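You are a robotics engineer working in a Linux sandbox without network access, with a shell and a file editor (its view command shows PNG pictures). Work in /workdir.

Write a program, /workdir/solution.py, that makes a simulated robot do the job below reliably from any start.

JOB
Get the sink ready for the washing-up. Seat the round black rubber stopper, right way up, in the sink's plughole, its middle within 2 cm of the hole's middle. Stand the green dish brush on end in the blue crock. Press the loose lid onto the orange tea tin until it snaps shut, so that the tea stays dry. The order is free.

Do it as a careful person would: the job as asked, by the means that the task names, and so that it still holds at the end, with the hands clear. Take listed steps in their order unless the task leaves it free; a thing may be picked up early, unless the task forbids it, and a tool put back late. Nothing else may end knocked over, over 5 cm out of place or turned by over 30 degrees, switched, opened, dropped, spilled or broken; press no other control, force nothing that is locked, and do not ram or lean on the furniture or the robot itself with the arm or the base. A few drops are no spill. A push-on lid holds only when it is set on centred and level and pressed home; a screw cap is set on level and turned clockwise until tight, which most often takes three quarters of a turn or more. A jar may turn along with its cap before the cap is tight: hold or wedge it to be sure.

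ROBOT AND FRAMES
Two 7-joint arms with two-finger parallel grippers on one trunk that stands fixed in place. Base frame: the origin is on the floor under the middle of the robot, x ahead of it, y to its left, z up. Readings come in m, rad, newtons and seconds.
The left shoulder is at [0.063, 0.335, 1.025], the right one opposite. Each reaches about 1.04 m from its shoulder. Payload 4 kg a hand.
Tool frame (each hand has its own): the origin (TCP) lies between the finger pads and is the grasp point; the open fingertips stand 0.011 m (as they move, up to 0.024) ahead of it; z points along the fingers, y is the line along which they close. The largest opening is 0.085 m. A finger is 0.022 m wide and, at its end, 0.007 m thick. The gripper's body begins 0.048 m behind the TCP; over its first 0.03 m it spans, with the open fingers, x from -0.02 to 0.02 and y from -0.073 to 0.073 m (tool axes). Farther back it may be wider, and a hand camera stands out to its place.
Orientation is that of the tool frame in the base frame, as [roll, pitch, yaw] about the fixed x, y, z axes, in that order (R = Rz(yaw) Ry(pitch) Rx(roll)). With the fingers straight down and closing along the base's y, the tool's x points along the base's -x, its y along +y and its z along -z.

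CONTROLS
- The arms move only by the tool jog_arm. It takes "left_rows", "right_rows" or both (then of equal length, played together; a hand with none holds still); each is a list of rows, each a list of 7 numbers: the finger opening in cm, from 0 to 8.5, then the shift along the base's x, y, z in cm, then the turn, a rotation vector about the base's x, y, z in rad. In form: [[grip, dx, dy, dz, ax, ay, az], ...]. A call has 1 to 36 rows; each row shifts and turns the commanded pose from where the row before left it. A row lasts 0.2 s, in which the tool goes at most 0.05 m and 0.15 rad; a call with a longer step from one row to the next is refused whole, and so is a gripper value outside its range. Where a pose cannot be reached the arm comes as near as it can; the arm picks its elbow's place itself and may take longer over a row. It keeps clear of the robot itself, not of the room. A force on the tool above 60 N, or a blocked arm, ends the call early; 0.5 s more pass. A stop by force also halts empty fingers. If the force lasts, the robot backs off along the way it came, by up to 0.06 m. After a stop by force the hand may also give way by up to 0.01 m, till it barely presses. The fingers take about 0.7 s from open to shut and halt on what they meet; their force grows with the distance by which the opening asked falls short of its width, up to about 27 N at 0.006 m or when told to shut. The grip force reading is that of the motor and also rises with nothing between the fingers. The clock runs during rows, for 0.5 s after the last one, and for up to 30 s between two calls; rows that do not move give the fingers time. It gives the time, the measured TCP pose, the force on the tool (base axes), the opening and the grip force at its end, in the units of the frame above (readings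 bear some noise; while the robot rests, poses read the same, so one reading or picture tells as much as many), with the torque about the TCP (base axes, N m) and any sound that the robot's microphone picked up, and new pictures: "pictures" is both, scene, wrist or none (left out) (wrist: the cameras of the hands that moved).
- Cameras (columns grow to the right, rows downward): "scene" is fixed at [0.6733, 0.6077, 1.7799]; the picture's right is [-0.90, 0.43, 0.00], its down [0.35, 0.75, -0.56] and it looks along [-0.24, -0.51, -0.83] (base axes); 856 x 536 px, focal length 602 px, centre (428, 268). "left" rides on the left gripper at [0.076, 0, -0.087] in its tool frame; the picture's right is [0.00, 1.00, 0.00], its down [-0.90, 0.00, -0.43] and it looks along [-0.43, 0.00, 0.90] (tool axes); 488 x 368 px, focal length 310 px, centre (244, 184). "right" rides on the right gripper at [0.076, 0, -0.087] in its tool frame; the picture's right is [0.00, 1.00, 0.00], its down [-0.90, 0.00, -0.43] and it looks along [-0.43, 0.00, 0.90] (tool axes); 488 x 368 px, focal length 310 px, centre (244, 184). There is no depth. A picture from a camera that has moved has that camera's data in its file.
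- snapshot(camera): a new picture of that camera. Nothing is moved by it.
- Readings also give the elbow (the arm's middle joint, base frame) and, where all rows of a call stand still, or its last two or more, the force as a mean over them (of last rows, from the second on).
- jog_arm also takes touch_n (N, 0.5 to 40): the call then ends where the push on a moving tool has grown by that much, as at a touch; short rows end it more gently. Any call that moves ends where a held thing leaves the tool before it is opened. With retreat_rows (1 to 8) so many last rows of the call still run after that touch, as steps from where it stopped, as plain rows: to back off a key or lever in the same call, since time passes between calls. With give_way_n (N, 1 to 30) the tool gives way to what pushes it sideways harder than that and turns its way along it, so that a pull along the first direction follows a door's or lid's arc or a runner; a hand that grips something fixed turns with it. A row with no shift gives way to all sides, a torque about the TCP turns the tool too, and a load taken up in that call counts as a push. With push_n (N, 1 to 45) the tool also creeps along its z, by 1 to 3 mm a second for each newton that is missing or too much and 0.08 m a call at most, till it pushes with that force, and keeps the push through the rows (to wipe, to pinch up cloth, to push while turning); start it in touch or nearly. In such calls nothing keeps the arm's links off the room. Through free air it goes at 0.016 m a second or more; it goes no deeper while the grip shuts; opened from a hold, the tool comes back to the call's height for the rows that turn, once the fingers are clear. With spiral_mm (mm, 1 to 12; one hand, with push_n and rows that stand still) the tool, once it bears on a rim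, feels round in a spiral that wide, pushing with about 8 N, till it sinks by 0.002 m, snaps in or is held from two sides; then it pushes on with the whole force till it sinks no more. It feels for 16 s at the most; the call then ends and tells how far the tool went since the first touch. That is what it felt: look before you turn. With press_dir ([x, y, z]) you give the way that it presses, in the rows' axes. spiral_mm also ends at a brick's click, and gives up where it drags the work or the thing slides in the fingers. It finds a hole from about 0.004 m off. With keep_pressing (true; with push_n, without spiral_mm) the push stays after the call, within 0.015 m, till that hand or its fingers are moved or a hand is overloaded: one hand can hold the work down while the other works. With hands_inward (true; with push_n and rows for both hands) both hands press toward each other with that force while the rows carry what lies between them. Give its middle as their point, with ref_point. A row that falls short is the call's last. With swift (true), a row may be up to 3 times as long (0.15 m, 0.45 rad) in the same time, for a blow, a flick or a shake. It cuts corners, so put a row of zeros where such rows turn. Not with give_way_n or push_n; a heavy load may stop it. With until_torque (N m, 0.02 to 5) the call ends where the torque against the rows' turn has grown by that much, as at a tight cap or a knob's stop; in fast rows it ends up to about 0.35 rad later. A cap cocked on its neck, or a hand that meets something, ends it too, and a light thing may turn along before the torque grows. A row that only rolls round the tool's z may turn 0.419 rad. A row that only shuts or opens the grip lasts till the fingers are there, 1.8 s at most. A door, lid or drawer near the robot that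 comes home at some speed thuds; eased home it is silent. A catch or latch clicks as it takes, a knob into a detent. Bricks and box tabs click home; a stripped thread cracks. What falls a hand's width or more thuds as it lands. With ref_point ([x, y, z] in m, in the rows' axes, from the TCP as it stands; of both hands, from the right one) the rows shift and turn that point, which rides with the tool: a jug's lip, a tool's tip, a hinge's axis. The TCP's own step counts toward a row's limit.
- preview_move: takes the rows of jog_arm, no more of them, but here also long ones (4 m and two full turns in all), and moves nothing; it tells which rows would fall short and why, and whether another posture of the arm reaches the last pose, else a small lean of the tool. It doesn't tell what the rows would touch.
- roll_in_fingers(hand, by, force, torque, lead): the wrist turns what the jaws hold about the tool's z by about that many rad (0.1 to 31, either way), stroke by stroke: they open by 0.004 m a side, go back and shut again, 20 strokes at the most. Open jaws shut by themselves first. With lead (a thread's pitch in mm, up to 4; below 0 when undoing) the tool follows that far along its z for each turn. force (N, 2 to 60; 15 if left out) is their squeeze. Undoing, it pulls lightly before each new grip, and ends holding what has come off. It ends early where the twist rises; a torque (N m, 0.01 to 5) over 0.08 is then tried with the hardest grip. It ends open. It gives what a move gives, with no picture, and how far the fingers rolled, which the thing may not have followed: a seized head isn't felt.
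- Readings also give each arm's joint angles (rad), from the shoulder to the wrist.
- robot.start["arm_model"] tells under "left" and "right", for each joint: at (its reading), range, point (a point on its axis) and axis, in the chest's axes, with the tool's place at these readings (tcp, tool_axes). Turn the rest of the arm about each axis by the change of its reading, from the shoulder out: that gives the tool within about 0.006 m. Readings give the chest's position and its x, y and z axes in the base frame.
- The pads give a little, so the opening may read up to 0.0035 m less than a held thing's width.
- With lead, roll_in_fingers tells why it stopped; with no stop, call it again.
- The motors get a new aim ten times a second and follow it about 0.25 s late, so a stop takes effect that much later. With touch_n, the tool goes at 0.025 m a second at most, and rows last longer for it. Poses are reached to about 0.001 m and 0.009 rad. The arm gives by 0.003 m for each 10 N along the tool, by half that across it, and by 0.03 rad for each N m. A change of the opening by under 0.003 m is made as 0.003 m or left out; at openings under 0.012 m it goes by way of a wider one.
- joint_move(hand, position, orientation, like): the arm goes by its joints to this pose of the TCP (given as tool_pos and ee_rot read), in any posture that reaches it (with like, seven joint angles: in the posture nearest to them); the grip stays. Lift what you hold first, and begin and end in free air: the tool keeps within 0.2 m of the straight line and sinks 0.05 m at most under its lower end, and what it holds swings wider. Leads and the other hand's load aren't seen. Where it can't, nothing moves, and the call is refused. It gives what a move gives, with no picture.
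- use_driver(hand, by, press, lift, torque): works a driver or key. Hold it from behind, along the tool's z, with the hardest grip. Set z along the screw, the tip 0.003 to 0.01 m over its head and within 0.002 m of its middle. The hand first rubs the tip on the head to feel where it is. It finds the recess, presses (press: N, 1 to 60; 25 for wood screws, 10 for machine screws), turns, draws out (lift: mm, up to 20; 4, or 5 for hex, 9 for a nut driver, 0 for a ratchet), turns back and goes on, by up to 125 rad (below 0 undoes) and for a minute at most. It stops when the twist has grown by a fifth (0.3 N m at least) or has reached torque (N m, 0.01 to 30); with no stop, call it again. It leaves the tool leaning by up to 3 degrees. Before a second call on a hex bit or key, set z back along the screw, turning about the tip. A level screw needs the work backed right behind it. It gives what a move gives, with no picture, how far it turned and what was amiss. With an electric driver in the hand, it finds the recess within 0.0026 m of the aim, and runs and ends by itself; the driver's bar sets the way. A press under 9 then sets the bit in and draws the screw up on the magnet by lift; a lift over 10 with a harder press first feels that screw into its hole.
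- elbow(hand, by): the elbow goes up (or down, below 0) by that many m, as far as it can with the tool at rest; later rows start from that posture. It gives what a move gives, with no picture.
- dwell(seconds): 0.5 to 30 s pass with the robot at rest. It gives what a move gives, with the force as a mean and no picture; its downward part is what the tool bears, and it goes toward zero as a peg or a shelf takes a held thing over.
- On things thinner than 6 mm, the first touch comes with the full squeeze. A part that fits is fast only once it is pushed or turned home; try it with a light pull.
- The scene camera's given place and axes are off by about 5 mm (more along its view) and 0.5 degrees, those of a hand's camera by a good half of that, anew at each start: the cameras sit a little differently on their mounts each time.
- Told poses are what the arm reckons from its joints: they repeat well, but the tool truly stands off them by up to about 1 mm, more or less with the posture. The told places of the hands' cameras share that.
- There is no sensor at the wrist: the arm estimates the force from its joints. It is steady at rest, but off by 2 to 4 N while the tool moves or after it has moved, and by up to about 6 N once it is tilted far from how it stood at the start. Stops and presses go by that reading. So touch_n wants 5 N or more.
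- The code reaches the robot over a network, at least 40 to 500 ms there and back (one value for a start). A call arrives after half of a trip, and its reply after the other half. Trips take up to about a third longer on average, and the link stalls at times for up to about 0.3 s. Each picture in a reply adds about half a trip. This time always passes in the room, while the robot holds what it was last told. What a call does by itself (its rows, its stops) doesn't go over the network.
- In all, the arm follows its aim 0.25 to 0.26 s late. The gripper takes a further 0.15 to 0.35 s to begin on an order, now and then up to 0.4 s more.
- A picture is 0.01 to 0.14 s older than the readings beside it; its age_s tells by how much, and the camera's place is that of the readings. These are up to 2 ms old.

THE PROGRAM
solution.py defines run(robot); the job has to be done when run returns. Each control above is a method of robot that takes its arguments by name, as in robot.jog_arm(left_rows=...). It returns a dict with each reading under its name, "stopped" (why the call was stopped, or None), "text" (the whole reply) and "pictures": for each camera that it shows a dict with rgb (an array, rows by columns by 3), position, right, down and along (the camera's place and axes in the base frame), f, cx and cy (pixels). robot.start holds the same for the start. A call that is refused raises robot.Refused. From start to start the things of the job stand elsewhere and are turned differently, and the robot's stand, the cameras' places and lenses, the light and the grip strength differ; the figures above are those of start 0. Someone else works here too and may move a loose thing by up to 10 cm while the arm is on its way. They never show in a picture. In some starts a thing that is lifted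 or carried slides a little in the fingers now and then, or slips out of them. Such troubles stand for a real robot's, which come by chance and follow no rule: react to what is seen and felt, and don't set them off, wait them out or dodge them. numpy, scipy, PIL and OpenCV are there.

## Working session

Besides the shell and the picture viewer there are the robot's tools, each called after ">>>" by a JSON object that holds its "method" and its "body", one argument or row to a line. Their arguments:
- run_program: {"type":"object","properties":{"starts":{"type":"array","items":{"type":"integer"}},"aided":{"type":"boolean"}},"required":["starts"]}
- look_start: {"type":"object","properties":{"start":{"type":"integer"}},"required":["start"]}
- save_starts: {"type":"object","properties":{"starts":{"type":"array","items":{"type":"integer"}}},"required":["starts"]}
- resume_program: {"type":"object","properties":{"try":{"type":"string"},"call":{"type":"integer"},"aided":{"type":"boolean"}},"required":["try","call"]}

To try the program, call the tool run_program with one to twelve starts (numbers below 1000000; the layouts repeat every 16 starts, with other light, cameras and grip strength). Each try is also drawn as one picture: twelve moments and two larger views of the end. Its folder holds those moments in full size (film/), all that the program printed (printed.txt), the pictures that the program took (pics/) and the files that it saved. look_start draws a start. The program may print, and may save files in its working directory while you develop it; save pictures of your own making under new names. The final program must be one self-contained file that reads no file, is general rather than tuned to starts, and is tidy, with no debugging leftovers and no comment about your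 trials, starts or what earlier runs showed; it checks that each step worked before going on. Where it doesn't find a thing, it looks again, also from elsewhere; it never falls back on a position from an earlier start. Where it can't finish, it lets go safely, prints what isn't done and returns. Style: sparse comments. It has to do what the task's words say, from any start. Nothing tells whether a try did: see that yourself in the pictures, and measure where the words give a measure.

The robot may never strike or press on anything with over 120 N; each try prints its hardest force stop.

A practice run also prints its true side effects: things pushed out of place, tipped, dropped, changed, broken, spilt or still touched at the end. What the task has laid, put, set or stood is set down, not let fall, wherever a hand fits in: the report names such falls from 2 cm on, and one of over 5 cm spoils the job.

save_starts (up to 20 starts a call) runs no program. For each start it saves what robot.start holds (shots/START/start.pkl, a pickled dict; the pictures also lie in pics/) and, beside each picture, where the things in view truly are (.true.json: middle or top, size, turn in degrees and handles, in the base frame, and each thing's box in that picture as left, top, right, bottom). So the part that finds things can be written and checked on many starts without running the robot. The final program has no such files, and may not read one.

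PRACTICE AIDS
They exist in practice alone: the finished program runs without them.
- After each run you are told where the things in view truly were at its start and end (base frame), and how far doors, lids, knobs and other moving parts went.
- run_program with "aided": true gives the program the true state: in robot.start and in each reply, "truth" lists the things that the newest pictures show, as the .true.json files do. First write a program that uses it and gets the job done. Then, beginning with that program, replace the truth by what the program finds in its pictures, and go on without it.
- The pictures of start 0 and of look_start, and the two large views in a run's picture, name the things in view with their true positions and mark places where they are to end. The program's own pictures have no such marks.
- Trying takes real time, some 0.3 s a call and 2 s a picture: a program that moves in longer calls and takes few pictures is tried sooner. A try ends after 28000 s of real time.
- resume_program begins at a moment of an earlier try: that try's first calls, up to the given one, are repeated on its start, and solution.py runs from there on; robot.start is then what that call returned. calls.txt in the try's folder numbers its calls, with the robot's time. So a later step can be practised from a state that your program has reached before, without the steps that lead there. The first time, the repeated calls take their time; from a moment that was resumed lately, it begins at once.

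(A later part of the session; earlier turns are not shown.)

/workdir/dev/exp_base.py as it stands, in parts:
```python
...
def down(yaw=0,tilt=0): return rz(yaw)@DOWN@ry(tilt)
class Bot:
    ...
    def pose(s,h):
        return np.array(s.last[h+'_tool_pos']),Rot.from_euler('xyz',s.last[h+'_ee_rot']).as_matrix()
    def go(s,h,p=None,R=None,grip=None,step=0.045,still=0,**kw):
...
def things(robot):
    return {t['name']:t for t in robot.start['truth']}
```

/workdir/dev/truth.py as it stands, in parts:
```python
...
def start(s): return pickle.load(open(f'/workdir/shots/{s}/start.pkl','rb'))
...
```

View /workdir/view/m.png

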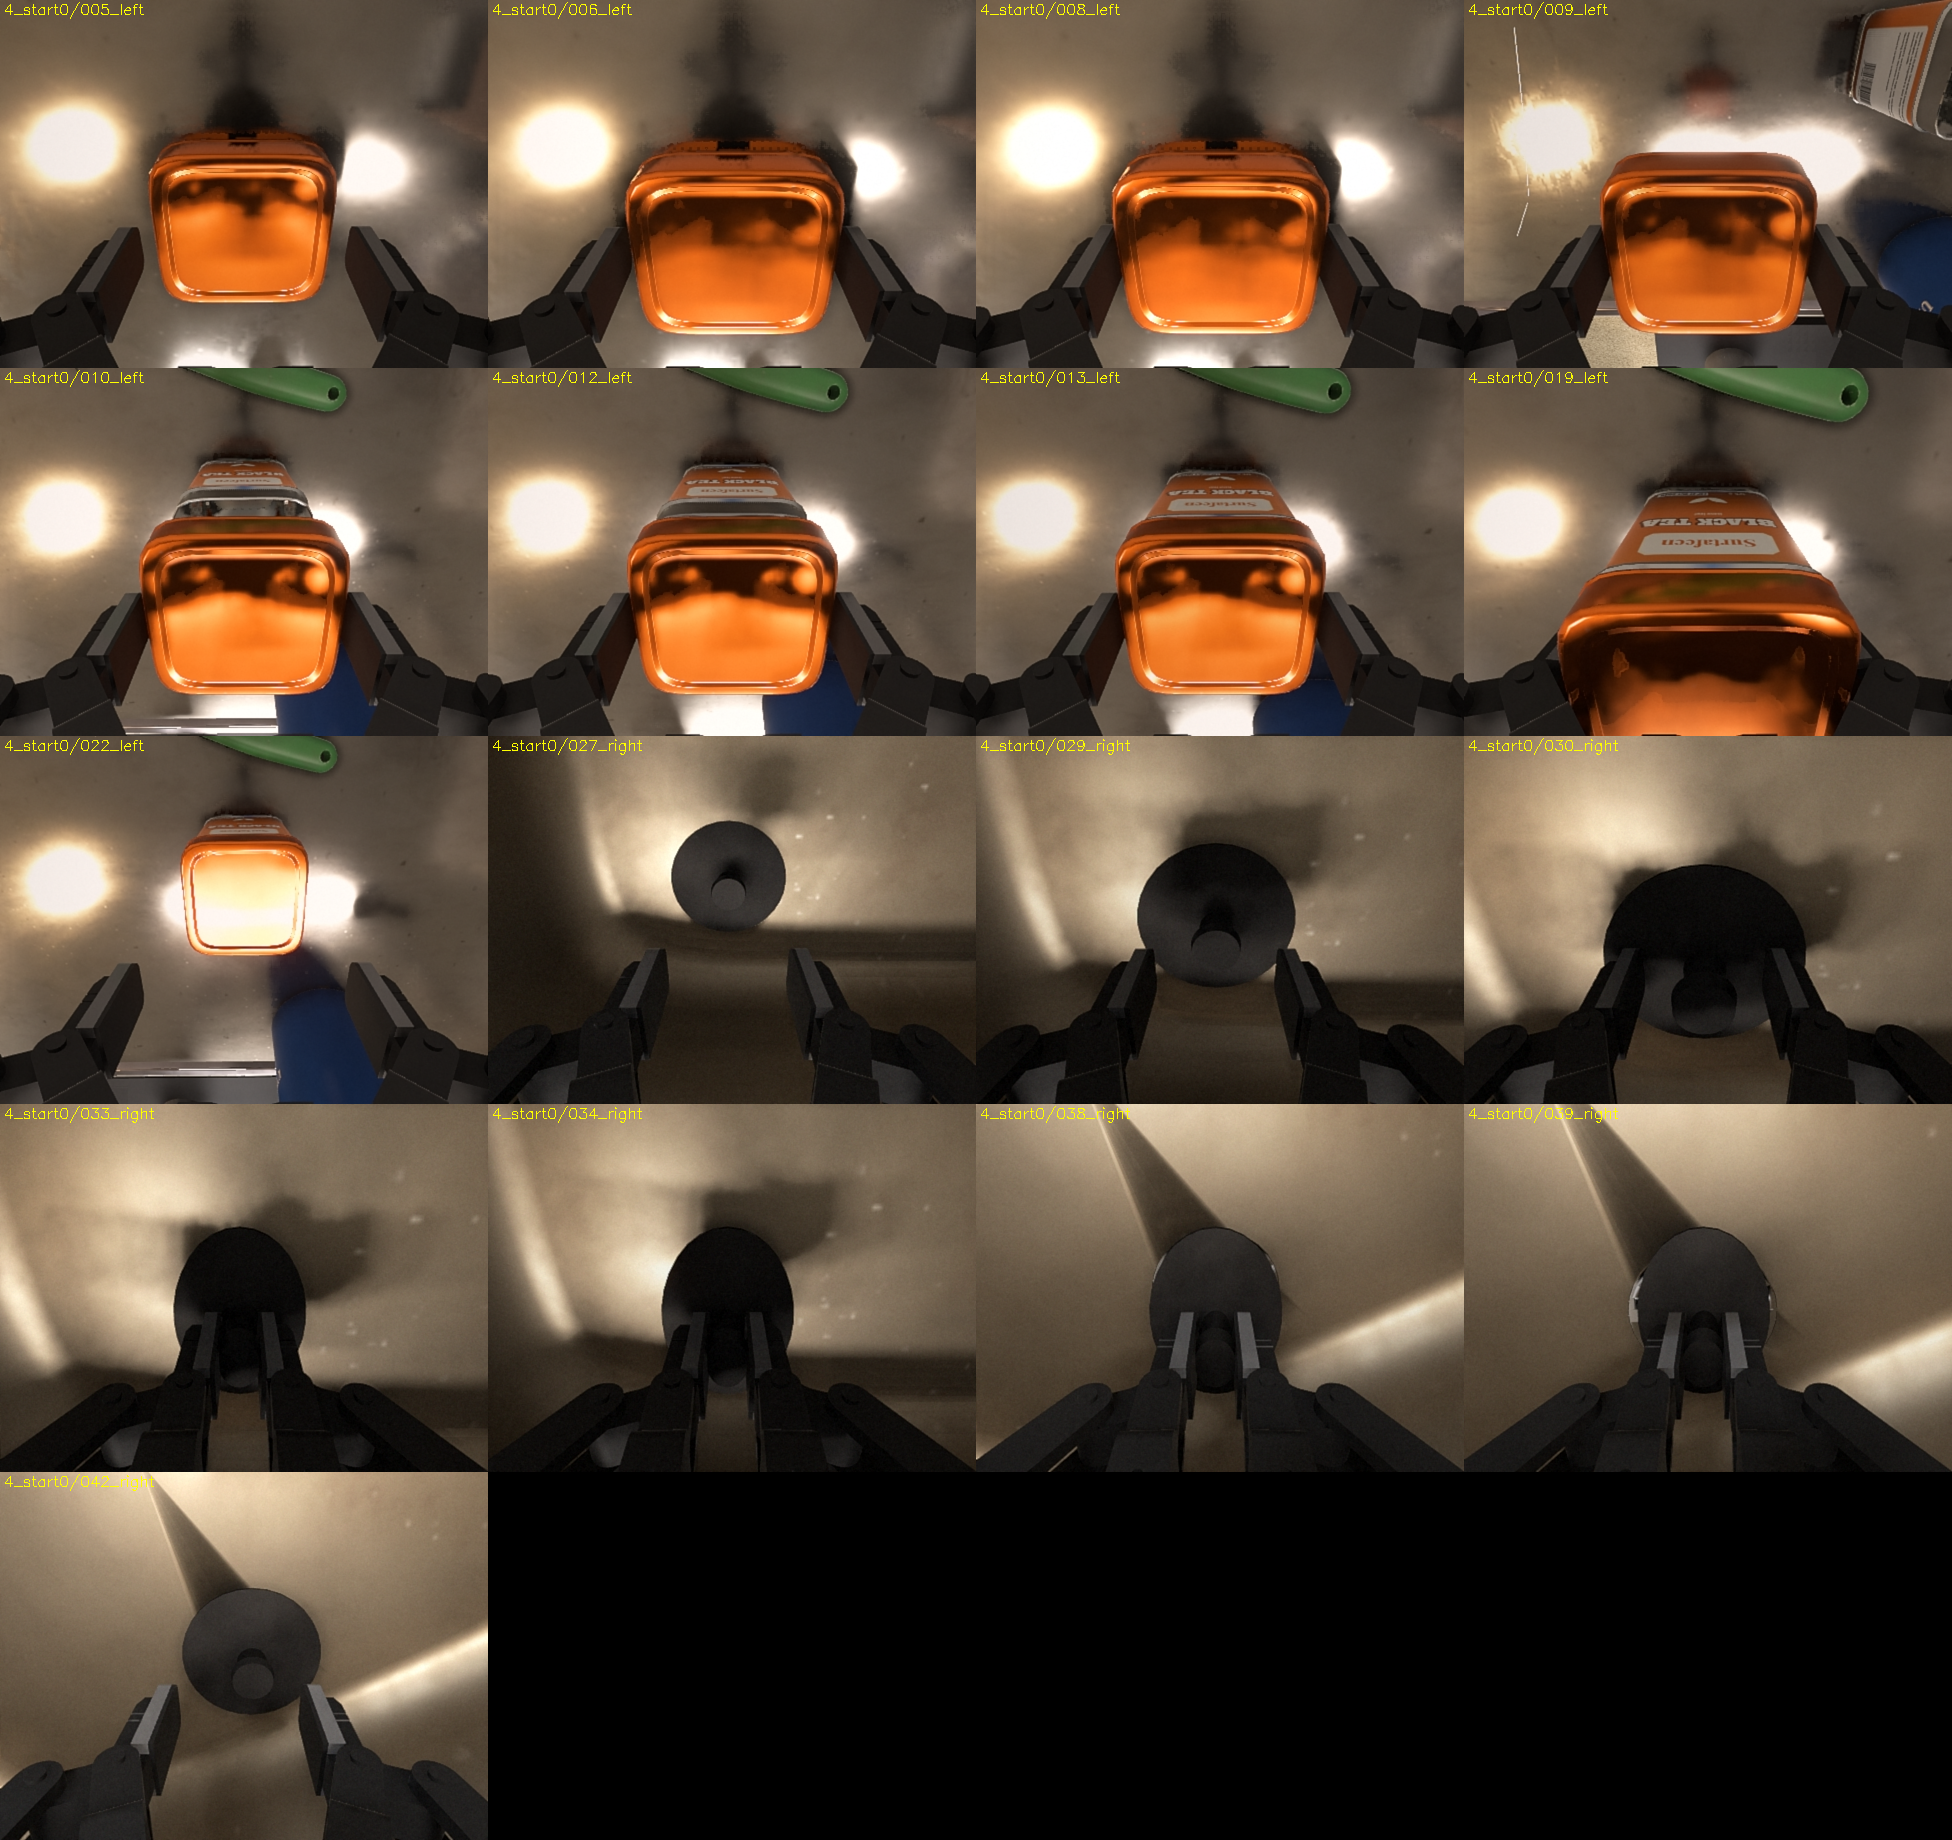

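```bash
cd /workdir; cat > dev/k0.py <<'E'
class Chain:
    def __init__(self, model, chest):
        self.at = np.array(model['at'])
        self.low, self.high = np.array(model['range']).T
        self.point = np.array(model['point']) + chest
        self.axis = np.array(model['axis']) / np.linalg.norm(model['axis'], axis=1)[:, None]
        self.tcp = np.array(model['tcp']) + chest
        self.axes = Rot.from_matrix(np.array(model['tool_axes']).T).as_matrix()
        self.skew = np.array([np.cross(np.eye(3), a) for a in self.axis])

    def forward(self, q):
        q = np.atleast_2d(q)
        R, t = np.tile(np.eye(3), (len(q), 1, 1)), np.zeros((len(q), 3))
        points, axes = [], []
        for j, K in enumerate(self.skew):
            points.append(R @ self.point[j] + t)
            axes.append(R @ self.axis[j])
            a = (q[:, j] - self.at[j])[:, None, None]
            R = R @ (np.eye(3) + np.sin(a) * K + (1 - np.cos(a)) * (K @ K))
            t = points[-1] - R @ self.point[j]
        return R @ self.tcp + t, R @ self.axes, np.stack(points, 1), np.stack(axes, 1)

    def solve(self, q, p, R, steps=25):
        q = np.array(np.atleast_2d(q), float)
        for i in range(steps + 1):
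            tcp, frame, points, axes = self.forward(q)
            err = np.hstack([p - tcp, 0.3 * Rot.from_matrix(R @ frame.transpose(0, 2, 1)).as_rotvec()])
            miss = np.linalg.norm(err, axis=1)
            if i == steps or miss.max() < 1e-4:
                return q, miss < 1e-3
            J = np.concatenate([np.cross(axes, tcp[:, None] - points), 0.3 * axes], 2)
            gain = np.linalg.solve(J.transpose(0, 2, 1) @ J + 3e-4 * np.eye(6), err[..., None])
            dq = (J @ gain)[..., 0]
            q = np.clip(q + dq / np.maximum(1, np.abs(dq).max(1) / 0.4)[:, None], self.low + 0.1, self.high - 0.1)
E
cat dev/exp_base.py dev/k0.py > solution.py; cat >> solution.py <<'E'
def run(robot):
    b=Bot(robot); T=things(robot)
    ch=Chain(robot.start['arm_model']['left'],np.array(robot.start['chest position']))
    def Q(h='left'): return np.array(b.last[h+'_joint angles'])
    def X():
        print('   ',{k:v for k,v in b.last.items() if k not in('pictures','truth','text','stopped') and not k.startswith(('left','right','chest','stopped'))})
    def TT(n):
        for t in b.last['truth']:
            if t['name'] in n: print('   ',t['name'],t['centre'],t['yaw'],t['tilt'])
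    def jm(p,R,seed):
        q,ok=ch.solve(seed,np.array(p),R,60); q=q[0]
        b.last=robot.joint_move(hand='left',position=list(map(float,p)),orientation=Rot.from_matrix(R).as_euler('xyz').tolist(),like=q.tolist())
        print('jm',ok,q.round(3),(Q()-q).round(3),((b.pose('left')[0]-p)*1000).round(1),'fk',((ch.forward(Q())[0][0]-b.pose('left')[0])*1000).round(1),b.last['time_s']);X()
    def fine(p,R,n=2):
        for i in range(n): b.go('left',p,R,still=1)
    lid=np.array(T['lid']['centre']); tin=np.array(T['tea tin']['centre'])
    R=down(np.pi)
    jm(lid+[0,0,0.3],R,[0,0.3,0,1.3,0,1.5,0])
    jm(lid+[0,0,0.3],R,[-0.8,0.6,-1.0,1.3,0.5,1.5,0])
    jm(lid+[0,0,0.2],R,[-0.5,0.6,-0.6,1.3,0.3,1.5,0])
    q0=Q()
    b.go('left',lid+[0,0,0.03],R); print(Q(),ch.solve(q0,lid+[0,0,0.03],R)[0].round(3))
    fine(lid+[0,0,0.03],R,4)
    for dy in (0.002,0.003,0.0045):
        fine(lid+[0,dy,0.03],R)
        b.go('left',[lid[0],lid[1]+dy,0.847],R,step=0.003,touch_n=5,still=1,pictures='wrist');TT(['lid'])
        lid=np.array([t for t in b.last['truth'] if t['name']=='lid'][0]['centre'])
        b.go('left',b.pose('left')[0]+[0,0,0.02],R)
    fine(lid+[0,0,0.03],R)
    b.go('left',[*lid[:2],0.8455],R,step=0.003,touch_n=5,still=1)
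    b.go('left',grip=0,still=3)
    b.go('left',lid+[0,0,0.16],R,pictures='wrist');TT(['lid'])
    b.go('left',[*tin[:2],1.0],R,still=2,pictures='wrist');TT(['lid'])
    for dx,dy,da in [(0,0,0),(.001,0,0),(.002,0,0),(.003,0,0),(0,.002,0),(0,.003,0),(0,0,.04),(0,0,.08),(0,.005,0),(0,0,0)]:
        TI=[t for t in b.last['truth'] if t['name']=='tea tin'][0]; tin=np.array(TI['centre'])
        L=[t for t in b.last['truth'] if t['name']=='lid'][0]
        off=np.array(L['centre'])-b.pose('left')[0]
        R=down(np.pi+da+np.radians(TI['yaw']-90))
        print('TRY',dx,dy,da,off.round(4))
        p=np.array([tin[0]+dx-off[0],tin[1]+dy,0.97])
        fine(p,R,1)
        b.go('left',[*p[:2],0.935],R,step=0.002,touch_n=5,pictures='wrist');TT(['lid','tea tin'])
        if (dx,dy,da)==(0,0,0) and b.last['time_s']>110: break
        b.go('left',b.pose('left')[0]+[0,0,0.025],R,still=2,pictures='wrist')
    b.go('left',grip=8.5,still=3)
    b.go('left',[*tin[:2],1.0],R)
    b.go('left',grip=3,still=3)
    b.go('left',[*tin[:2],0.94],R,step=0.003,touch_n=5,pictures='wrist');TT(['lid','tea tin'])
    for f in (15,20,25,30,35,40):
        b.last=robot.jog_arm(left_rows=[[3,0,0,0,0,0,0]]*6,push_n=f); print(f,b.last['left_tool_pos'],b.last['left_contact_force'],b.last['left_width']);X()
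    b.go('left',[*tin[:2],1.0],R,pictures='wrist');TT(['lid','tea tin'])
    b.go('left',[*tin[:2],1.05],R)
E
```

```text
(no output)
```

>>> {"method": "run_program", "body": {
  "starts": [16],
  "aided": true
}}

```text
start 16: the program ran to its end; ended at 119 s after 68 calls; force stops 0; side effects: none; picture: runs/005_start16/film.png
truly, at the start (base frame, m): rubber sink stopper middle [0.47, -0.22, 0.627], turned -90.0 degrees; sink's plughole top [0.689, -0.337, 0.612], turned -90.0 degrees; dish brush middle [0.699, 0.24, 0.851], turned 76.0 degrees; utensil crock middle [0.377, 0.115, 0.912], turned -161.0 degrees; tea tin middle [0.591, 0.207, 0.888], turned 90.0 degrees; lid middle [0.53, 0.37, 0.841], turned -90.0 degrees
truly, at the end (base frame, m): rubber sink stopper middle [0.47, -0.22, 0.627], turned -90.0 degrees; sink's plughole top [0.689, -0.337, 0.612], turned -90.0 degrees; dish brush middle [0.699, 0.24, 0.851], turned 76.0 degrees; utensil crock middle [0.377, 0.115, 0.912], turned -161.0 degrees; tea tin middle [0.591, 0.207, 0.888], turned 90.0 degrees; lid middle [0.591, 0.207, 0.939], turned -91.0 degrees; blue peeler middle [0.977, 0.202, 0.995], turned -90.0 degrees
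ded pose now lies on the row's line, as far along as the tool got F [0.2, 0.5, -1.2] w 0.0815 t 87.8
    tea tin [0.591, 0.207, 0.888] 90.0 0
    lid [0.592, 0.211, 0.955] -90.0 2
left -> [0.5923 0.2117 0.9867] err [-1.   0.3  0.5] [0.006 0.003 0.002] stop None F [0.0, -0.1, -1.8] w 0.0815 t 89.2
TRY 0 0 0 [-0.0003  0.     -0.0072]
left -> [0.5913 0.207  0.97  ] err [ 0.2 -0.3 -0.3] [ 0.002 -0.004  0.   ] stop None F [-0.7, 0.7, -1.1] w 0.0815 t 90.3
left -> [0.5913 0.207  0.935 ] err [ 0.1  0.2 12.8] [ 0.002 -0.009  0.002] stop stopped in row 14 (left hand): the force on the tool changed by as much as was asked; the commanded pose now lies on the row's line, as far along as the tool got F [-0.4, 1.5, -0.8] w 0.0815 t 93.9
    tea tin [0.591, 0.207, 0.888] 90.0 0
    lid [0.591, 0.207, 0.941] -90.0 1
left -> [0.5914 0.2072 0.9728] err [ 0.2  0.1 -0.4] [-0.004  0.008 -0.009] stop None F [-0.5, 1.4, -3.9] w 0.0815 t 95.2
left -> [0.5916 0.2073 0.9724] err [-0.1  0.  -0.2] [0. 0. 0.] stop None F [-0.4, 1.5, -3.7] w 0.0851 t 97.3
left -> [0.591 0.207 1.   ] err [-0.3 -0.8  0.4] [ 0.001 -0.001  0.   ] stop None F [1.1, 0.3, -1.1] w 0.0851 t 98.2
left -> [0.5907 0.2062 1.0004] err [ 0.3  0.5 -0.1] [0. 0. 0.] stop None F [1.1, -0.5, -1.3] w 0.0297 t 100.2
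left -> [0.591 0.207 0.94 ] err [-0.1 -0.6 33.7] [-0.002 -0.001 -0.   ] stop stopped in row 11 (left hand): the force on the tool changed by as much as was asked; the commanded pose now lies on the row's line, as far along as the tool got F [0.9, 0.9, 1.4] w 0.0297 t 103.2
    tea tin [0.591, 0.207, 0.888] 90.0 0
    lid [0.591, 0.207, 0.94] -91.0 0
15 [0.5916, 0.2059, 0.9731] [-0.1, 1.0, 15.1] 0.03
    {'time_s': 105.1}
20 [0.5917, 0.2058, 0.9728] [-1.8, 1.5, 19.6] 0.0308
    {'time_s': 107.0}
25 [0.5912, 0.206, 0.9719] [-3.3, 1.2, 24.7] 0.0308
    {'time_s': 109.0, 'heard': 'snap'}
30 [0.5919, 0.2052, 0.9716] [-3.2, 1.4, 27.2] 0.0297
    {'time_s': 111.4}
35 [0.5919, 0.2051, 0.9715] [-4.7, 2.2, 34.7] 0.0291
    {'time_s': 113.9}
40 [0.5922, 0.2052, 0.9703] [-5.8, 1.9, 38.0] 0.0347
    {'time_s': 116.8}
left -> [0.591 0.207 1.   ] err [ -1.5   1.4 -26.5] [-0.002  0.016 -0.004] stop stopped in row 1 (left hand): the held thing left the tool; the commanded pose is now the measured one F [1.9, 0.2, -1.4] w 0.0283 t 117.6
    tea tin [0.591, 0.207, 0.888] 90.0 0
    lid [0.591, 0.207, 0.939] -91.0 0
left -> [0.591 0.207 1.05 ] err [0.6 0.  0.4] [ 0.001 -0.004 -0.004] stop None F [-0.2, -0.4, -2.4] w 0.0283 t 118.8
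```

```bash
cd /workdir; R=$(ls -d runs/* | tail -1); sed "s/stopped in row.*got/TOUCH/; s/ stop None//; s/left -> //; s/  */ /g" $R/printed.txt | cut -c1-200
```

```text
jm [ True] [-0.071 0.388 0.029 1.067 -0.011 1.687 0.096] [ 0.012 -0.001 0.027 -0.001 -0.015 0.001 0.012] [-0.1 0.1 0.2] fk [0.2 0.4 0.5] 8.1
 {'time_s': 8.1}
jm [ True] [-0.569 0.533 -0.968 1.044 0.44 1.756 -0.241] [ 0.016 -0.02 0.055 0.005 -0.035 -0.016 0.025] [-0.1 0. -0.1] fk [ 0.2 -0.4 0.7] 11.3
 {'time_s': 11.3}
jm [ True] [-0.468 0.469 -0.615 1.354 0.268 1.401 -0.141] [ 0.019 -0.006 0.036 -0. -0.018 -0.005 0.021] [ 0. 0.1 -0.2] fk [ 0.8 0.8 -0.2] 13.2
 {'time_s': 13.2}
[0.53 0.37 0.871] err [0.4 0. 0. ] [-0.002 -0. 0.004] F [0.3, -0.1, -1.8] w 0.0851 t 14.7
[-0.412 0.635 -0.506 1.665 0.363 0.935 -0.234] [[-0.41 0.634 -0.504 1.668 0.364 0.934 -0.23 ]]
[0.53 0.37 0.871] err [0.2 0.2 0.5] [-0.002 -0.002 0.006] F [0.3, -0.1, -2.0] w 0.0851 t 15.8
[0.53 0.37 0.871] err [-0.1 0. -0.4] [ 0.004 0.007 -0.004] F [-0.3, -0.1, -1.4] w 0.0851 t 16.9
[0.53 0.37 0.871] err [-0.3 0.1 0.4] [-0.002 -0.002 -0.003] F [-0.2, 0.0, -2.4] w 0.0851 t 17.9
[0.53 0.37 0.871] err [-0.5 0.1 -0.5] [-0.002 -0.002 0.004] F [-0.2, 0.0, -1.6] w 0.0851 t 19.0
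[0.53 0.372 0.871] err [0.9 0. 0.7] [-0.002 -0.002 -0.004] F [0.0, 0.1, -1.6] w 0.0851 t 20.1
[0.53 0.372 0.871] err [-1. -0.5 0. ] [0.008 0.002 0.002] F [-0.1, 0.4, -1.7] w 0.0851 t 21.2
[0.53 0.372 0.847] err [ 0.6 0.6 -0.9] [ 0.002 -0.004 0.002] F [-1.7, 0.1, -0.6] w 0.0851 t 23.9
 lid [0.53, 0.371, 0.841] -90.0 0
[0.5306 0.3726 0.8661] err [-0.2 0.5 0.4] [-0.005 -0.002 0.002] F [-0.6, 0.4, -1.8] w 0.0851 t 24.8
[0.53 0.374 0.871] err [-0.3 -0.1 -0.4] [-0.002 0.007 -0.007] F [0.2, 0.9, -1.2] w 0.0851 t 25.9
[0.53 0.374 0.871] err [ 0.2 -0.6 0.7] [ 0.002 -0.005 0.002] F [-0.5, 0.7, -2.1] w 0.0851 t 26.9
[0.53 0.374 0.847] err [ 0. -0.5 10.8] [ 0.002 -0.004 0.002] stop TOUCH F [-0.4, 0.5, -1.4] w 0.0851 t 29.0
 lid [0.53, 0.371, 0.841] -90.0 0
[0.53 0.3735 0.8778] err [0.7 0.5 0.8] [-0.002 0.005 0.004] F [0.5, 1.2, -3.6] w 0.0851 t 30.0
[0.53 0.3755 0.871 ] err [-0.8 0.2 -1. ] [ 0.001 -0. -0.003] F [0.8, 0.9, -2.2] w 0.0851 t 31.1
[0.53 0.3755 0.871 ] err [ 0.3 -0.5 0.1] [ 0.001 -0. -0.003] F [0.8, 1.3, -2.0] w 0.0851 t 32.1
[0.53 0.3755 0.847 ] err [ 0.2 0.3 12.4] [-0.001 -0. 0.003] stop TOUCH F [1.0, -0.1, -0.4] w 0.0851 t 34.1
 lid [0.53, 0.372, 0.841] -90.0 0
[0.5302 0.3758 0.8794] err [-0.5 0.1 1.3] [-0.002 0. -0.003] F [0.2, 0.6, -0.9] w 0.0851 t 35.1
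[0.53 0.372 0.871] err [ 0.4 0.1 -0.7] [ 0.005 -0.002 0.005] F [0.5, 0.3, -0.5] w 0.0851 t 36.1
[0.53 0.372 0.871] err [ 0.4 -0.5 -0.2] [-0.004 0.002 -0.005] F [0.7, 0.5, -1.0] w 0.0851 t 37.2
[0.53 0.372 0.8455] err [0.3 0.4 0. ] [-0.004 0.002 -0.005] F [0.3, 0.4, -0.4] w 0.0851 t 39.9
[0.5303 0.3724 0.8455] err [0. 0.5 0.3] [ 0.005 -0.002 0.007] F [-0.1, 0.6, -1.3] w 0.0815 t 41.8
[0.53 0.372 1.001] err [-0.4 -0.4 0.3] [0.002 0. 0.002] F [1.4, 0.3, -1.9] w 0.0815 t 43.4
 lid [0.53, 0.371, 0.994] -90.0 0
[0.591 0.207 1. ] err [ 0.3 -0.2 0. ] [0.002 0. 0.002] F [-1.6, -0.5, -1.0] w 0.0815 t 45.3
 lid [0.591, 0.206, 0.993] -90.0 0
TRY 0 0 0 [-0.0003 -0.0008 -0.007 ]
[0.5913 0.207 0.97 ] err [ 0.2 -0.4 -0.5] [ 0.003 -0. -0.007] F [-0.4, 0.4, -1.2] w 0.0815 t 46.5
[0.5913 0.207 0.935 ] err [ 0.5 0.5 12.8] [-0.004 -0. 0.002] stop TOUCH F [0.1, 0.6, -0.9] w 0.0815 t 50.1
 tea tin [0.591, 0.207, 0.888] 90.0 0
 lid [0.591, 0.207, 0.94] -90.0 0
[0.5918 0.2075 0.9728] err [-0.3 -0.2 0.1] [-0.005 -0. 0.002] F [0.5, 0.0, -0.8] w 0.0815 t 51.5
TRY 0.001 0 0 [-0.0005 -0.0003 -0.0069]
[0.5925 0.207 0.97 ] err [ 0. -0.5 -0.8] [ 0.004 -0.003 -0.007] F [0.0, 0.2, -0.3] w 0.0815 t 52.6
[0.5925 0.207 0.935 ] err [ 0. -0.3 25.7] [ 0. -0. -0.002] stop TOUCH F [0.4, -0.5, -1.6] w 0.0815 t 55.0
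 tea tin [0.591, 0.207, 0.888] 90.0 0
 lid [0.592, 0.206, 0.953] -90.0 2
[0.5925 0.2067 0.9857] err [0.2 0.3 0.6] [ 0. -0. -0.002] F [-0.1, -1.5, -2.0] w 0.0815 t 56.3
TRY 0.002 0 0 [-0.0007 0. -0.0073]
[0.5937 0.207 0.97 ] err [-0.8 0. -0.1] [ 0. -0. -0.002] F [1.3, -0.5, -1.2] w 0.0815 t 57.5
[0.5937 0.207 0.935 ] err [-0.7 -0.4 25.6] [ 0.004 -0. -0.002] stop TOUCH F [0.8, -0.2, -0.1] w 0.0815 t 59.8
 tea tin [0.591, 0.207, 0.888] 90.0 0
 lid [0.593, 0.206, 0.953] -90.0 2
[0.593 0.2066 0.9856] err [0.4 0.1 0. ] [-0.004 0.003 0.007] F [0.9, -0.8, -3.4] w 0.0815 t 61.1
TRY 0.003 0 0 [-0.0004 -0.0007 -0.0066]
[0.5944 0.207 0.97 ] err [-0.6 -0.2 -0.8] [ 0.004 -0. -0.002] F [1.2, 0.4, -1.9] w 0.0815 t 62.3
[0.5944 0.207 0.935 ] err [ 0. 0. 24.6] [ 0. 0.002 -0.002] stop TOUCH F [1.7, 0.2, -2.6] w 0.0815 t 64.8
 tea tin [0.591, 0.207, 0.888] 90.0 0
 lid [0.594, 0.207, 0.952] -90.0 3
[0.5944 0.207 0.9846] err [0.2 0.3 0.4] [-0.002 -0.002 -0.002] F [0.9, -0.3, -3.5] w 0.0815 t 66.1
TRY 0 0.002 0 [ 0.0004 -0.0003 -0.007 ]
[0.5906 0.209 0.97 ] err [ 0. -0.1 0.2] [-0.002 -0.002 -0. ] F [1.2, -0.1, -2.0] w 0.0815 t 67.3
[0.5906 0.209 0.935 ] err [ 0.5 -0.3 27.2] [-0.004 -0.004 -0. ] stop TOUCH F [0.5, 0.7, -0.2] w 0.0815 t 69.3
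 tea tin [0.591, 0.207, 0.888] 90.0 0
 lid [0.591, 0.208, 0.955] -90.0 2
[0.5911 0.2087 0.9872] err [-0.5 0.2 -0.4] [ 0.002 0.003 -0. ] F [0.4, -0.7, -0.9] w 0.0815 t 70.6
TRY 0 0.003 0 [-0.0006 0.0001 -0.0068]
[0.5916 0.21 0.97 ] err [-0.1 0.3 0.5] [ 0.002 0.003 -0. ] F [0.0, 0.1, -1.3] w 0.0815 t 71.8
[0.5916 0.21 0.935 ] err [ 0.6 -0.2 27.2] [-0.002 -0.002 -0. ] stop TOUCH F [0.0, 0.9, -0.7] w 0.0815 t 74.0
 tea tin [0.591, 0.207, 0.888] 90.0 0
 lid [0.592, 0.209, 0.955] -90.0 2
[0.5922 0.2098 0.9872] err [-0.8 0.4 -0. ] [ 0.003 0.005 -0. ] F [1.9, 0.6, -1.1] w 0.0815 t 75.3
TRY 0 0 0.04 [-0.0004 -0.0002 -0.0072]
[0.5914 0.207 0.97 ] err [-0.4 0.1 -0.1] [-0.003 -0.003 0.002] F [0.8, 0.1, -0.7] w 0.0815 t 76.5
[0.5914 0.207 0.935 ] err [ 0.2 -0.3 25.8] [ 0.002 -0.003 0.002] stop TOUCH F [0.5, 1.1, 0.5] w 0.0815 t 78.6
 tea tin [0.591, 0.207, 0.888] 90.0 0
 lid [0.591, 0.206, 0.954] -87.0 2
[0.5916 0.2067 0.9858] err [-0.1 0.3 0.7] [ 0.002 -0.003 0. ] F [-0.1, 0.4, -1.3] w 0.0815 t 80.0
TRY 0 0 0.08 [-0.0005 -0.001 -0.0075]
[0.5915 0.207 0.97 ] err [ 0. 0.3 -0.1] [-0.004 0.004 0.004] F [-0.2, -1.1, -1.7] w 0.0815 t 81.1
[0.5915 0.207 0.935 ] err [ 0.7 0. 26.8] [-0.001 -0.004 0.004] stop TOUCH F [0.8, -0.8, -0.4] w 0.0815 t 83.2
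 tea tin [0.591, 0.207, 0.888] 90.0 0
 lid [0.592, 0.206, 0.955] -85.0 1
[0.5922 0.207 0.9868] err [-1.1 -0.2 0.4] [ 0.003 0.004 -0.005] F [0.2, 0.6, -2.0] w 0.0815 t 84.5
TRY 0 0.005 0 [-0.0001 -0.0008 -0.0072]
[0.5911 0.212 0.97 ] err [ 0.5 -0.2 -0.2] [-0.004 0.007 0. ] F [-1.6, -0.4, -1.0] w 0.0815 t 85.7
[0.5911 0.212 0.935 ] err [ 1.2 -0.3 26.7] [-0.007 -0. 0.002] stop TOUCH F [0.2, 0.5, -1.2] w 0.0815 t 87.8
 tea tin [0.591, 0.207, 0.888] 90.0 0
 lid [0.592, 0.211, 0.955] -90.0 2
[0.5923 0.2117 0.9867] err [-1. 0.3 0.5] [0.006 0.003 0.002] F [0.0, -0.1, -1.8] w 0.0815 t 89.2
TRY 0 0 0 [-0.0003 0. -0.0072]
[0.5913 0.207 0.97 ] err [ 0.2 -0.3 -0.3] [ 0.002 -0.004 0. ] F [-0.7, 0.7, -1.1] w 0.0815 t 90.3
[0.5913 0.207 0.935 ] err [ 0.1 0.2 12.8] [ 0.002 -0.009 0.002] stop TOUCH F [-0.4, 1.5, -0.8] w 0.0815 t 93.9
 tea tin [0.591, 0.207, 0.888] 90.0 0
 lid [0.591, 0.207, 0.941] -90.0 1
[0.5914 0.2072 0.9728] err [ 0.2 0.1 -0.4] [-0.004 0.008 -0.009] F [-0.5, 1.4, -3.9] w 0.0815 t 95.2
[0.5916 0.2073 0.9724] err [-0.1 0. -0.2] [0. 0. 0.] F [-0.4, 1.5, -3.7] w 0.0851 t 97.3
[0.591 0.207 1. ] err [-0.3 -0.8 0.4] [ 0.001 -0.001 0. ] F [1.1, 0.3, -1.1] w 0.0851 t 98.2
[0.5907 0.2062 1.0004] err [ 0.3 0.5 -0.1] [0. 0. 0.] F [1.1, -0.5, -1.3] w 0.0297 t 100.2
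[0.591 0.207 0.94 ] err [-0.1 -0.6 33.7] [-0.002 -0.001 -0. ] stop TOUCH F [0.9, 0.9, 1.4] w 0.0297 t 103.2
 tea tin [0.591, 0.207, 0.888] 90.0 0
 lid [0.591, 0.207, 0.94] -91.0 0
15 [0.5916, 0.2059, 0.9731] [-0.1, 1.0, 15.1] 0.03
 {'time_s': 105.1}
20 [0.5917, 0.2058, 0.9728] [-1.8, 1.5, 19.6] 0.0308
 {'time_s': 107.0}
25 [0.5912, 0.206, 0.9719] [-3.3, 1.2, 24.7] 0.0308
 {'time_s': 109.0, 'heard': 'snap'}
30 [0.5919, 0.2052, 0.9716] [-3.2, 1.4, 27.2] 0.0297
 {'time_s': 111.4}
35 [0.5919, 0.2051, 0.9715] [-4.7, 2.2, 34.7] 0.0291
 {'time_s': 113.9}
40 [0.5922, 0.2052, 0.9703] [-5.8, 1.9, 38.0] 0.0347
 {'time_s': 116.8}
[0.591 0.207 1. ] err [ -1.5 1.4 -26.5] [-0.002 0.016 -0.004] stop stopped in row 1 (left hand): the held thing left the tool; the commanded pose is now the measured one F [1.9, 0.2, -1.4] w 0.0283 t 
 tea tin [0.591, 0.207, 0.888] 90.0 0
 lid [0.591, 0.207, 0.939] -91.0 0
[0.591 0.207 1.05 ] err [0.6 0. 0.4] [ 0.001 -0.004 -0.004] F [-0.2, -0.4, -2.4] w 0.0283 t 118.8
```

```bash
cd /workdir; sed -n 20,26p runs/005_start16/calls.txt
cat dev/exp_base.py dev/k0.py > solution.py; cat >> solution.py <<'E'
def run(robot):
    b=Bot(robot); b.grip['left']=0; print([k for k in robot.start if not k.startswith(('left','right'))])
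    def X():
        print('   ',{k:v for k,v in b.last.items() if k not in('pictures','truth','text') and not k.startswith(('left','right','chest','stopped '))},b.last['left_tool_pos'],b.last['left_contact_force'],b.last['left_moment'])
    def TT(n):
        for t in b.last['truth']:
            if t['name'] in n: print('   ',t['name'],t['centre'],t['yaw'],t['tilt'])
    for i in range(8):
        b.last=r=robot.jog_arm(left_rows=[[0,0.025,0,0,0,0,0.002],[0]*7],pictures='wrist' if i<5 else 'none')
        print(r['left_tool_pos'],r['left_ee_rot'],[ (p['position'],p['right']) for p in r['pictures'].values()])
    for i in range(6):
        p=[0.591+0.0003*i,0.207,1.0]
        b.last=r=robot.joint_move(hand='left',position=p,orientation=Rot.from_matrix(down(np.pi+0.002*i)).as_euler('xyz').tolist())
        print('jm',p,r['left_tool_pos'],r['left_ee_rot'],r['time_s'])
    for dx,dy,da in [(.002,0,0),(0,.0025,0),(-.002,-.002,0),(0.001,0,.03)]:
        b.last=robot.snapshot(camera='left') if 0 else b.last
        b.go('left',pictures='wrist')
        TI=[t for t in b.last['truth'] if t['name']=='tea tin'][0]; tin=np.array(TI['centre'])
        R=down(np.pi+da+np.radians(TI['yaw']-90))
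        print('TRY',dx,dy,da)
        p=np.array([tin[0]+dx,tin[1]+dy,0.97])
        b.go('left',p,R)
        b.go('left',[*p[:2],0.935],R,step=0.002,touch_n=5);X()
        b.last=robot.jog_arm(left_rows=[[0]*7]*5,push_n=8,spiral_mm=4,pictures='wrist');X();TT(['lid','tea tin'])
        b.go('left',b.pose('left')[0]+[0,0,0.03],R,still=2,pictures='wrist');TT(['lid','tea tin'])
    print(robot.snapshot(camera='left').keys())
E
```

```text
20 35.1 s jog_arm
21 36.1 s jog_arm
22 37.2 s jog_arm
23 39.9 s jog_arm
24 41.8 s jog_arm
25 43.4 s jog_arm
26 45.3 s jog_arm
```

>>> {"method": "resume_program", "body": {
  "try": "005_start16",
  "call": 26,
  "aided": true
}}

```text
start 16: the program ran to its end; ended at 105 s after 35 calls; force stops 0; side effects: tea tin/cap is still touched; picture: runs/006_start16/film.png
truly, at the start (base frame, m): rubber sink stopper middle [0.47, -0.22, 0.627], turned -90.0 degrees; sink's plughole top [0.689, -0.337, 0.612], turned -90.0 degrees; dish brush middle [0.699, 0.24, 0.851], turned 76.0 degrees; utensil crock middle [0.377, 0.115, 0.912], turned -161.0 degrees; tea tin middle [0.591, 0.207, 0.888], turned 90.0 degrees; lid middle [0.53, 0.37, 0.841], turned -90.0 degrees
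truly, at the end (base frame, m): rubber sink stopper middle [0.47, -0.22, 0.627], turned -90.0 degrees; sink's plughole top [0.689, -0.337, 0.612], turned -90.0 degrees; dish brush middle [0.699, 0.24, 0.851], turned 76.0 degrees; utensil crock middle [0.377, 0.115, 0.912], turned -161.0 degrees; tea tin middle [0.59, 0.208, 0.888], turned 91.0 degrees; lid middle [0.591, 0.208, 0.978], turned -87.0 degrees; blue peeler middle [0.977, 0.202, 0.995], turned -90.0 degrees
6.2
left -> [0.587 0.206 0.935] err [ 0.6  0.4 25.7] [ 0.007 -0.007  0.004] stop stopped in row 8 (left hand): the force on the tool changed by as much as was asked; the commanded pose now lies on the row's line, as far along as the tool got F [0.9, 0.7, -1.5] w 0.0815 t 88.5
    {'stopped': "stopped in row 8 (left hand): the force on the tool changed by as much as was asked; the commanded pose now lies on the row's line, as far along as the tool got", 'time_s': 88.5} [0.5876, 0.2064, 0.9607] [0.9, 0.7, -1.5] [-0.13, 0.12, 0.05]
    {'stopped': 'stopped in row 5 (left hand): it sank and bears again, or is held from two sides; the commanded pose is now the measured one', 'time_s': 93.7, 'the left tool went since the first touch': [0.0012, 0.0019, -0.0139]} [0.5895, 0.2078, 0.9467] [0.2, 1.0, -0.1] [-0.16, -0.01, -0.01]
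    tea tin [0.589, 0.208, 0.888] 91.0 0
    lid [0.589, 0.207, 0.94] -88.0 0
left -> [0.5895 0.2078 0.9767] err [-0.2  0.1 -0.5] [0.004 0.    0.004] stop None F [0.0, 0.7, -3.1] w 0.0815 t 95.1
    tea tin [0.589, 0.208, 0.888] 91.0 0
    lid [0.589, 0.208, 0.97] -88.0 0
left -> [0.5893 0.2079 0.9762] err [ 0.   0.  -0.1] [0. 0. 0.] stop None F [-0.1, 0.8, -2.9] w 0.0815 t 96.0
TRY 0.001 0 0.03
left -> [0.59  0.208 0.97 ] err [0.6 0.  0.7] [-0.002  0.002 -0.005] stop None F [-0.7, 0.6, -1.0] w 0.0815 t 97.0
left -> [0.59  0.208 0.935] err [ 0.3 -0.1 25.3] [ 0.001  0.002 -0.007] stop stopped in row 8 (left hand): the force on the tool changed by as much as was asked; the commanded pose now lies on the row's line, as far along as the tool got F [1.0, 0.1, 0.6] w 0.0815 t 99.3
    {'stopped': "stopped in row 8 (left hand): the force on the tool changed by as much as was asked; the commanded pose now lies on the row's line, as far along as the tool got", 'time_s': 99.3} [0.5903, 0.2079, 0.9603] [1.0, 0.1, 0.6] [0.04, 0.27, 0.06]
    {'stopped': 'stopped in row 5 (left hand): it sank and bears again, or is held from two sides; the commanded pose is now the measured one', 'time_s': 102.7, 'the left tool went since the first touch': [0.0007, 0.0005, -0.006]} [0.591, 0.2084, 0.9542] [1.4, 1.0, 0.6] [-0.09, 0.25, 0.01]
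    tea tin [0.59, 0.208, 0.888] 91.0 0
    lid [0.591, 0.208, 0.948] -87.0 8
left -> [0.591  0.2084 0.9842] err [0.2 0.3 0.8] [-0.001 -0.002  0.005] stop None F [-0.1, -0.1, -1.6] w 0.0815 t 104.1
    tea tin [0.59, 0.208, 0.888] 91.0 0
    lid [0.591, 0.208, 0.979] -87.0 5
dict_keys(['stopped', 'text', 'taken', 'truth', 'pictures'])
```

```bash
cd /workdir; R=$(ls -d runs/* | tail -1); sed "s/stopped in row.*got/TOUCH/; s/ stop None//; s/left -> //; s/  */ /g; s/array//g; s/; the commanded pose is now the measured one//" $R/printed.txt | cut -c1-260 | head -42
```

```text
['stopped', 'text', 'time_s', 'chest position', 'chest axes', 'truth', 'pictures', 'arm_model']
[0.5914, 0.2071, 0.9996] [-3.14, 0.0, 0.002] [(([0.6669, 0.208 , 1.0866]), ([ 2.5e-03, -1.0e+00, -7.0e-04]))]
[0.5914, 0.2071, 0.9996] [-3.14, 0.0, 0.002] [(([0.6669, 0.208 , 1.0867]), ([ 2.5e-03, -1.0e+00, -7.0e-04]))]
[0.5914, 0.2071, 0.9996] [-3.14, 0.0, 0.002] [(([0.6669, 0.208 , 1.0867]), ([ 2.5e-03, -1.0e+00, -7.0e-04]))]
[0.5922, 0.2066, 0.9995] [-3.14, 0.0, 0.002] [(([0.6681, 0.2074, 1.0863]), ([ 2.1e-03, -1.0e+00, -8.0e-04]))]
[0.5922, 0.2066, 0.9997] [-3.14, 0.0, 0.002] [(([0.668 , 0.2074, 1.0865]), ([ 2.1e-03, -1.0e+00, -8.0e-04]))]
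[0.5928, 0.2073, 0.9997] [-3.14, 0.0, 0.011] []
[0.5928, 0.2073, 0.9997] [-3.14, 0.0, 0.011] []
[0.5928, 0.2073, 0.9997] [-3.14, 0.0, 0.011] []
jm [0.591, 0.207, 1.0] [0.5912, 0.2073, 0.9998] [-3.14, 0.0, 0.002] 55.3
jm [0.5912999999999999, 0.207, 1.0] [0.5912, 0.2071, 1.0002] [-3.14, 0.0, 0.002] 56.2
jm [0.5916, 0.207, 1.0] [0.5912, 0.2071, 1.0001] [-3.14, 0.0, 0.002] 57.0
jm [0.5919, 0.207, 1.0] [0.5912, 0.2071, 1.0001] [-3.14, 0.0, 0.002] 57.9
jm [0.5922, 0.207, 1.0] [0.5928, 0.2073, 1.0001] [-3.14, 0.0, 0.011] 59.6
jm [0.5924999999999999, 0.207, 1.0] [0.5927, 0.2071, 0.9997] [-3.14, 0.0, 0.011] 61.2
[0.5927 0.2071 0.9997] err [0.1 0.2 0.2] [0. 0. 0.] F [0.1, -0.8, -2.2] w 0.0815 t 62.1
TRY 0.002 0 0
[0.593 0.207 0.97 ] err [ 0.3 -0.2 0.4] [0.002 0. 0.002] F [1.3, 0.9, -1.1] w 0.0815 t 63.0
[0.593 0.207 0.935] err [-0.2 -0.2 26.2] [-0.001 0.002 0.002] stop TOUCH F [0.5, -0.1, -0.9] w 0.0815 t 65.2
 {'stopped': "TOUCH", 'time_s': 65.2} [0.5928, 0.2068, 0.9612] [0.5, -0.1, -0.9] [0.04, 0.11, -0.11]
 {'stopped': 'stopped in row 5 (left hand): it sank and bears again, or is held from two sides', 'time_s': 69.5, 'the left tool went since the first touch': [0.0009, -0.0001, -0.0072]} [0.5939, 0.2069, 0.9533] [0.7, 0.0, -1.8] [-0.02, 0.18, 0.05]
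 tea tin [0.591, 0.207, 0.888] 90.0 0
 lid [0.594, 0.206, 0.946] -90.0 13
[0.5939 0.2069 0.9833] err [ 0.1 -0.3 0.2] [ 0.006 0.002 -0.004] F [-0.3, -0.2, -1.5] w 0.0815 t 70.8
 tea tin [0.591, 0.207, 0.888] 90.0 0
 lid [0.594, 0.206, 0.976] -90.0 10
[0.594 0.2066 0.9835] err [ 0. 0. -0.4] [0. 0. 0.] F [-0.2, -0.3, -1.3] w 0.0815 t 71.8
TRY 0 0.0025 0
[0.591 0.2095 0.97 ] err [ 0.1 -0.2 0. ] [-0.007 -0.002 0.005] F [0.4, -0.4, -1.5] w 0.0815 t 72.8
[0.591 0.2095 0.935 ] err [ 0.5 -0.3 31.5] [-0.006 -0.011 0.007] stop TOUCH F [0.5, -0.4, -1.8] w 0.0815 t 74.5
 {'stopped': "TOUCH", 'time_s': 74.5} [0.5915, 0.2092, 0.9665] [0.5, -0.4, -1.8] [0.04, 0.14, -0.02]
 {'stopped': 'stopped in row 5 (left hand): it sank and bears again, or is held from two sides', 'time_s': 82.9, 'the left tool went since the first touch': [-0.0032, -0.0008, -0.0186]} [0.5891, 0.2086, 0.947] [1.2, -1.2, -0.2] [0.17, 0.35, 0.02]
 tea tin [0.589, 0.208, 0.888] 91.0 0
 lid [0.589, 0.208, 0.941] -89.0 0
[0.5891 0.2086 0.977 ] err [ 0.2 -0.1 -0.2] [-0.006 0. -0.002] F [1.1, 0.4, -0.8] w 0.0815 t 84.2
 tea tin [0.589, 0.208, 0.888] 91.0 0
 lid [0.589, 0.208, 0.97] -90.0 1
[0.5893 0.2085 0.9768] err [0. 0.1 0. ] [0. 0. 0.] F [1.0, 0.4, -0.9] w 0.0815 t 85.2
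TRY -0.002 -0.002 0
[0.587 0.206 0.97 ] err [-0.3 0.4 0.2] [ 0.004 -0.005 -0.001] F [0.9, 0.3, -1.8] w 0.0815 t 86.2
[0.587 0.206 0.935] err [ 0.6 0.4 25.7] [ 0.007 -0.007 0.004] stop TOUCH F [0.9, 0.7, -1.5] w 0.0815 t 88.5
 {'stopped': "TOUCH", 'time_s': 88.5} [0.5876, 0.2064, 0.9607] [0.9, 0.7, -1.5] [-0.13, 0.12, 0.05]
```

```bash
cd /workdir; 
cat dev/exp_base.py dev/k0.py > solution.py; cat >> solution.py <<'E'
def run(robot):
    b=Bot(robot); b.grip['left']=0
    def G(n): return [t for t in b.last['truth'] if t['name']==n][0]
    def TT():
        print('   ',[(t['name'],t['centre'],t['yaw'],t['tilt']) for t in (G('lid'),G('tea tin'))],b.last['left_tool_pos'])
    def path(poses,**kw):
        p0,R0=b.pose('left'); rows=[]
        for p,R,n in poses:
            rows+=[[0.,*map(float,(p-p0)/n*100),*map(float,Rot.from_matrix(R@R0.T).as_rotvec()/n)]]*n; p0,R0=p,R
        b.last=robot.jog_arm(left_rows=rows,**kw); print('  path',(b.last['stopped'] or '')[:30],b.last['left_contact_force'])
    for dx,dy,da in [(0,0,0),(.003,0,0),(0,.003,0),(-.003,-.003,0),(.003,.003,0),(-.003,.003,0),(.003,-.003,0),(0.00,0,.03),(0.002,-0.002,-.03),(0,0,0.06)]:
        b.go('left',pictures='wrist')
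        TI=G('tea tin'); tin=np.array(TI['centre']); p,R=b.pose('left')
        bottom=R.T@(np.array(G('lid')['centre'])-p)+[0,0,0.009]; bottom[1]=0
        R=down(np.pi+da+np.radians(TI['yaw']-90))
        print('TRY',dx,dy,da,bottom.round(4))
        diag=np.array([1,1,0])/np.sqrt(2); corner=bottom+diag*0.048
        out=R@diag; axis=np.cross([0,0,1],out)
        rim=np.array([tin[0]+dx,tin[1]+dy,0.945])+out*0.048
        def at(o,z,a):
            Rt=Rot.from_rotvec(axis*np.radians(a)).as_matrix()@R
            return rim+out*o+[0,0,z]-Rt@corner,Rt
        b.go('left',*at(0.006,0.012,11))
        path([(*at(0.006,-0.005,11),6),(*at(-0.005,-0.005,11),6),(*at(-0.005,-0.005,0),8)],touch_n=6,pictures='wrist');TT()
        path([(*at(-0.004,-0.022,0),9)],touch_n=5,pictures='wrist');TT()
        b.go('left',b.pose('left')[0]+[0,0,0.035],R,still=2,pictures='wrist');TT()
E
```

```text
(no output)
```

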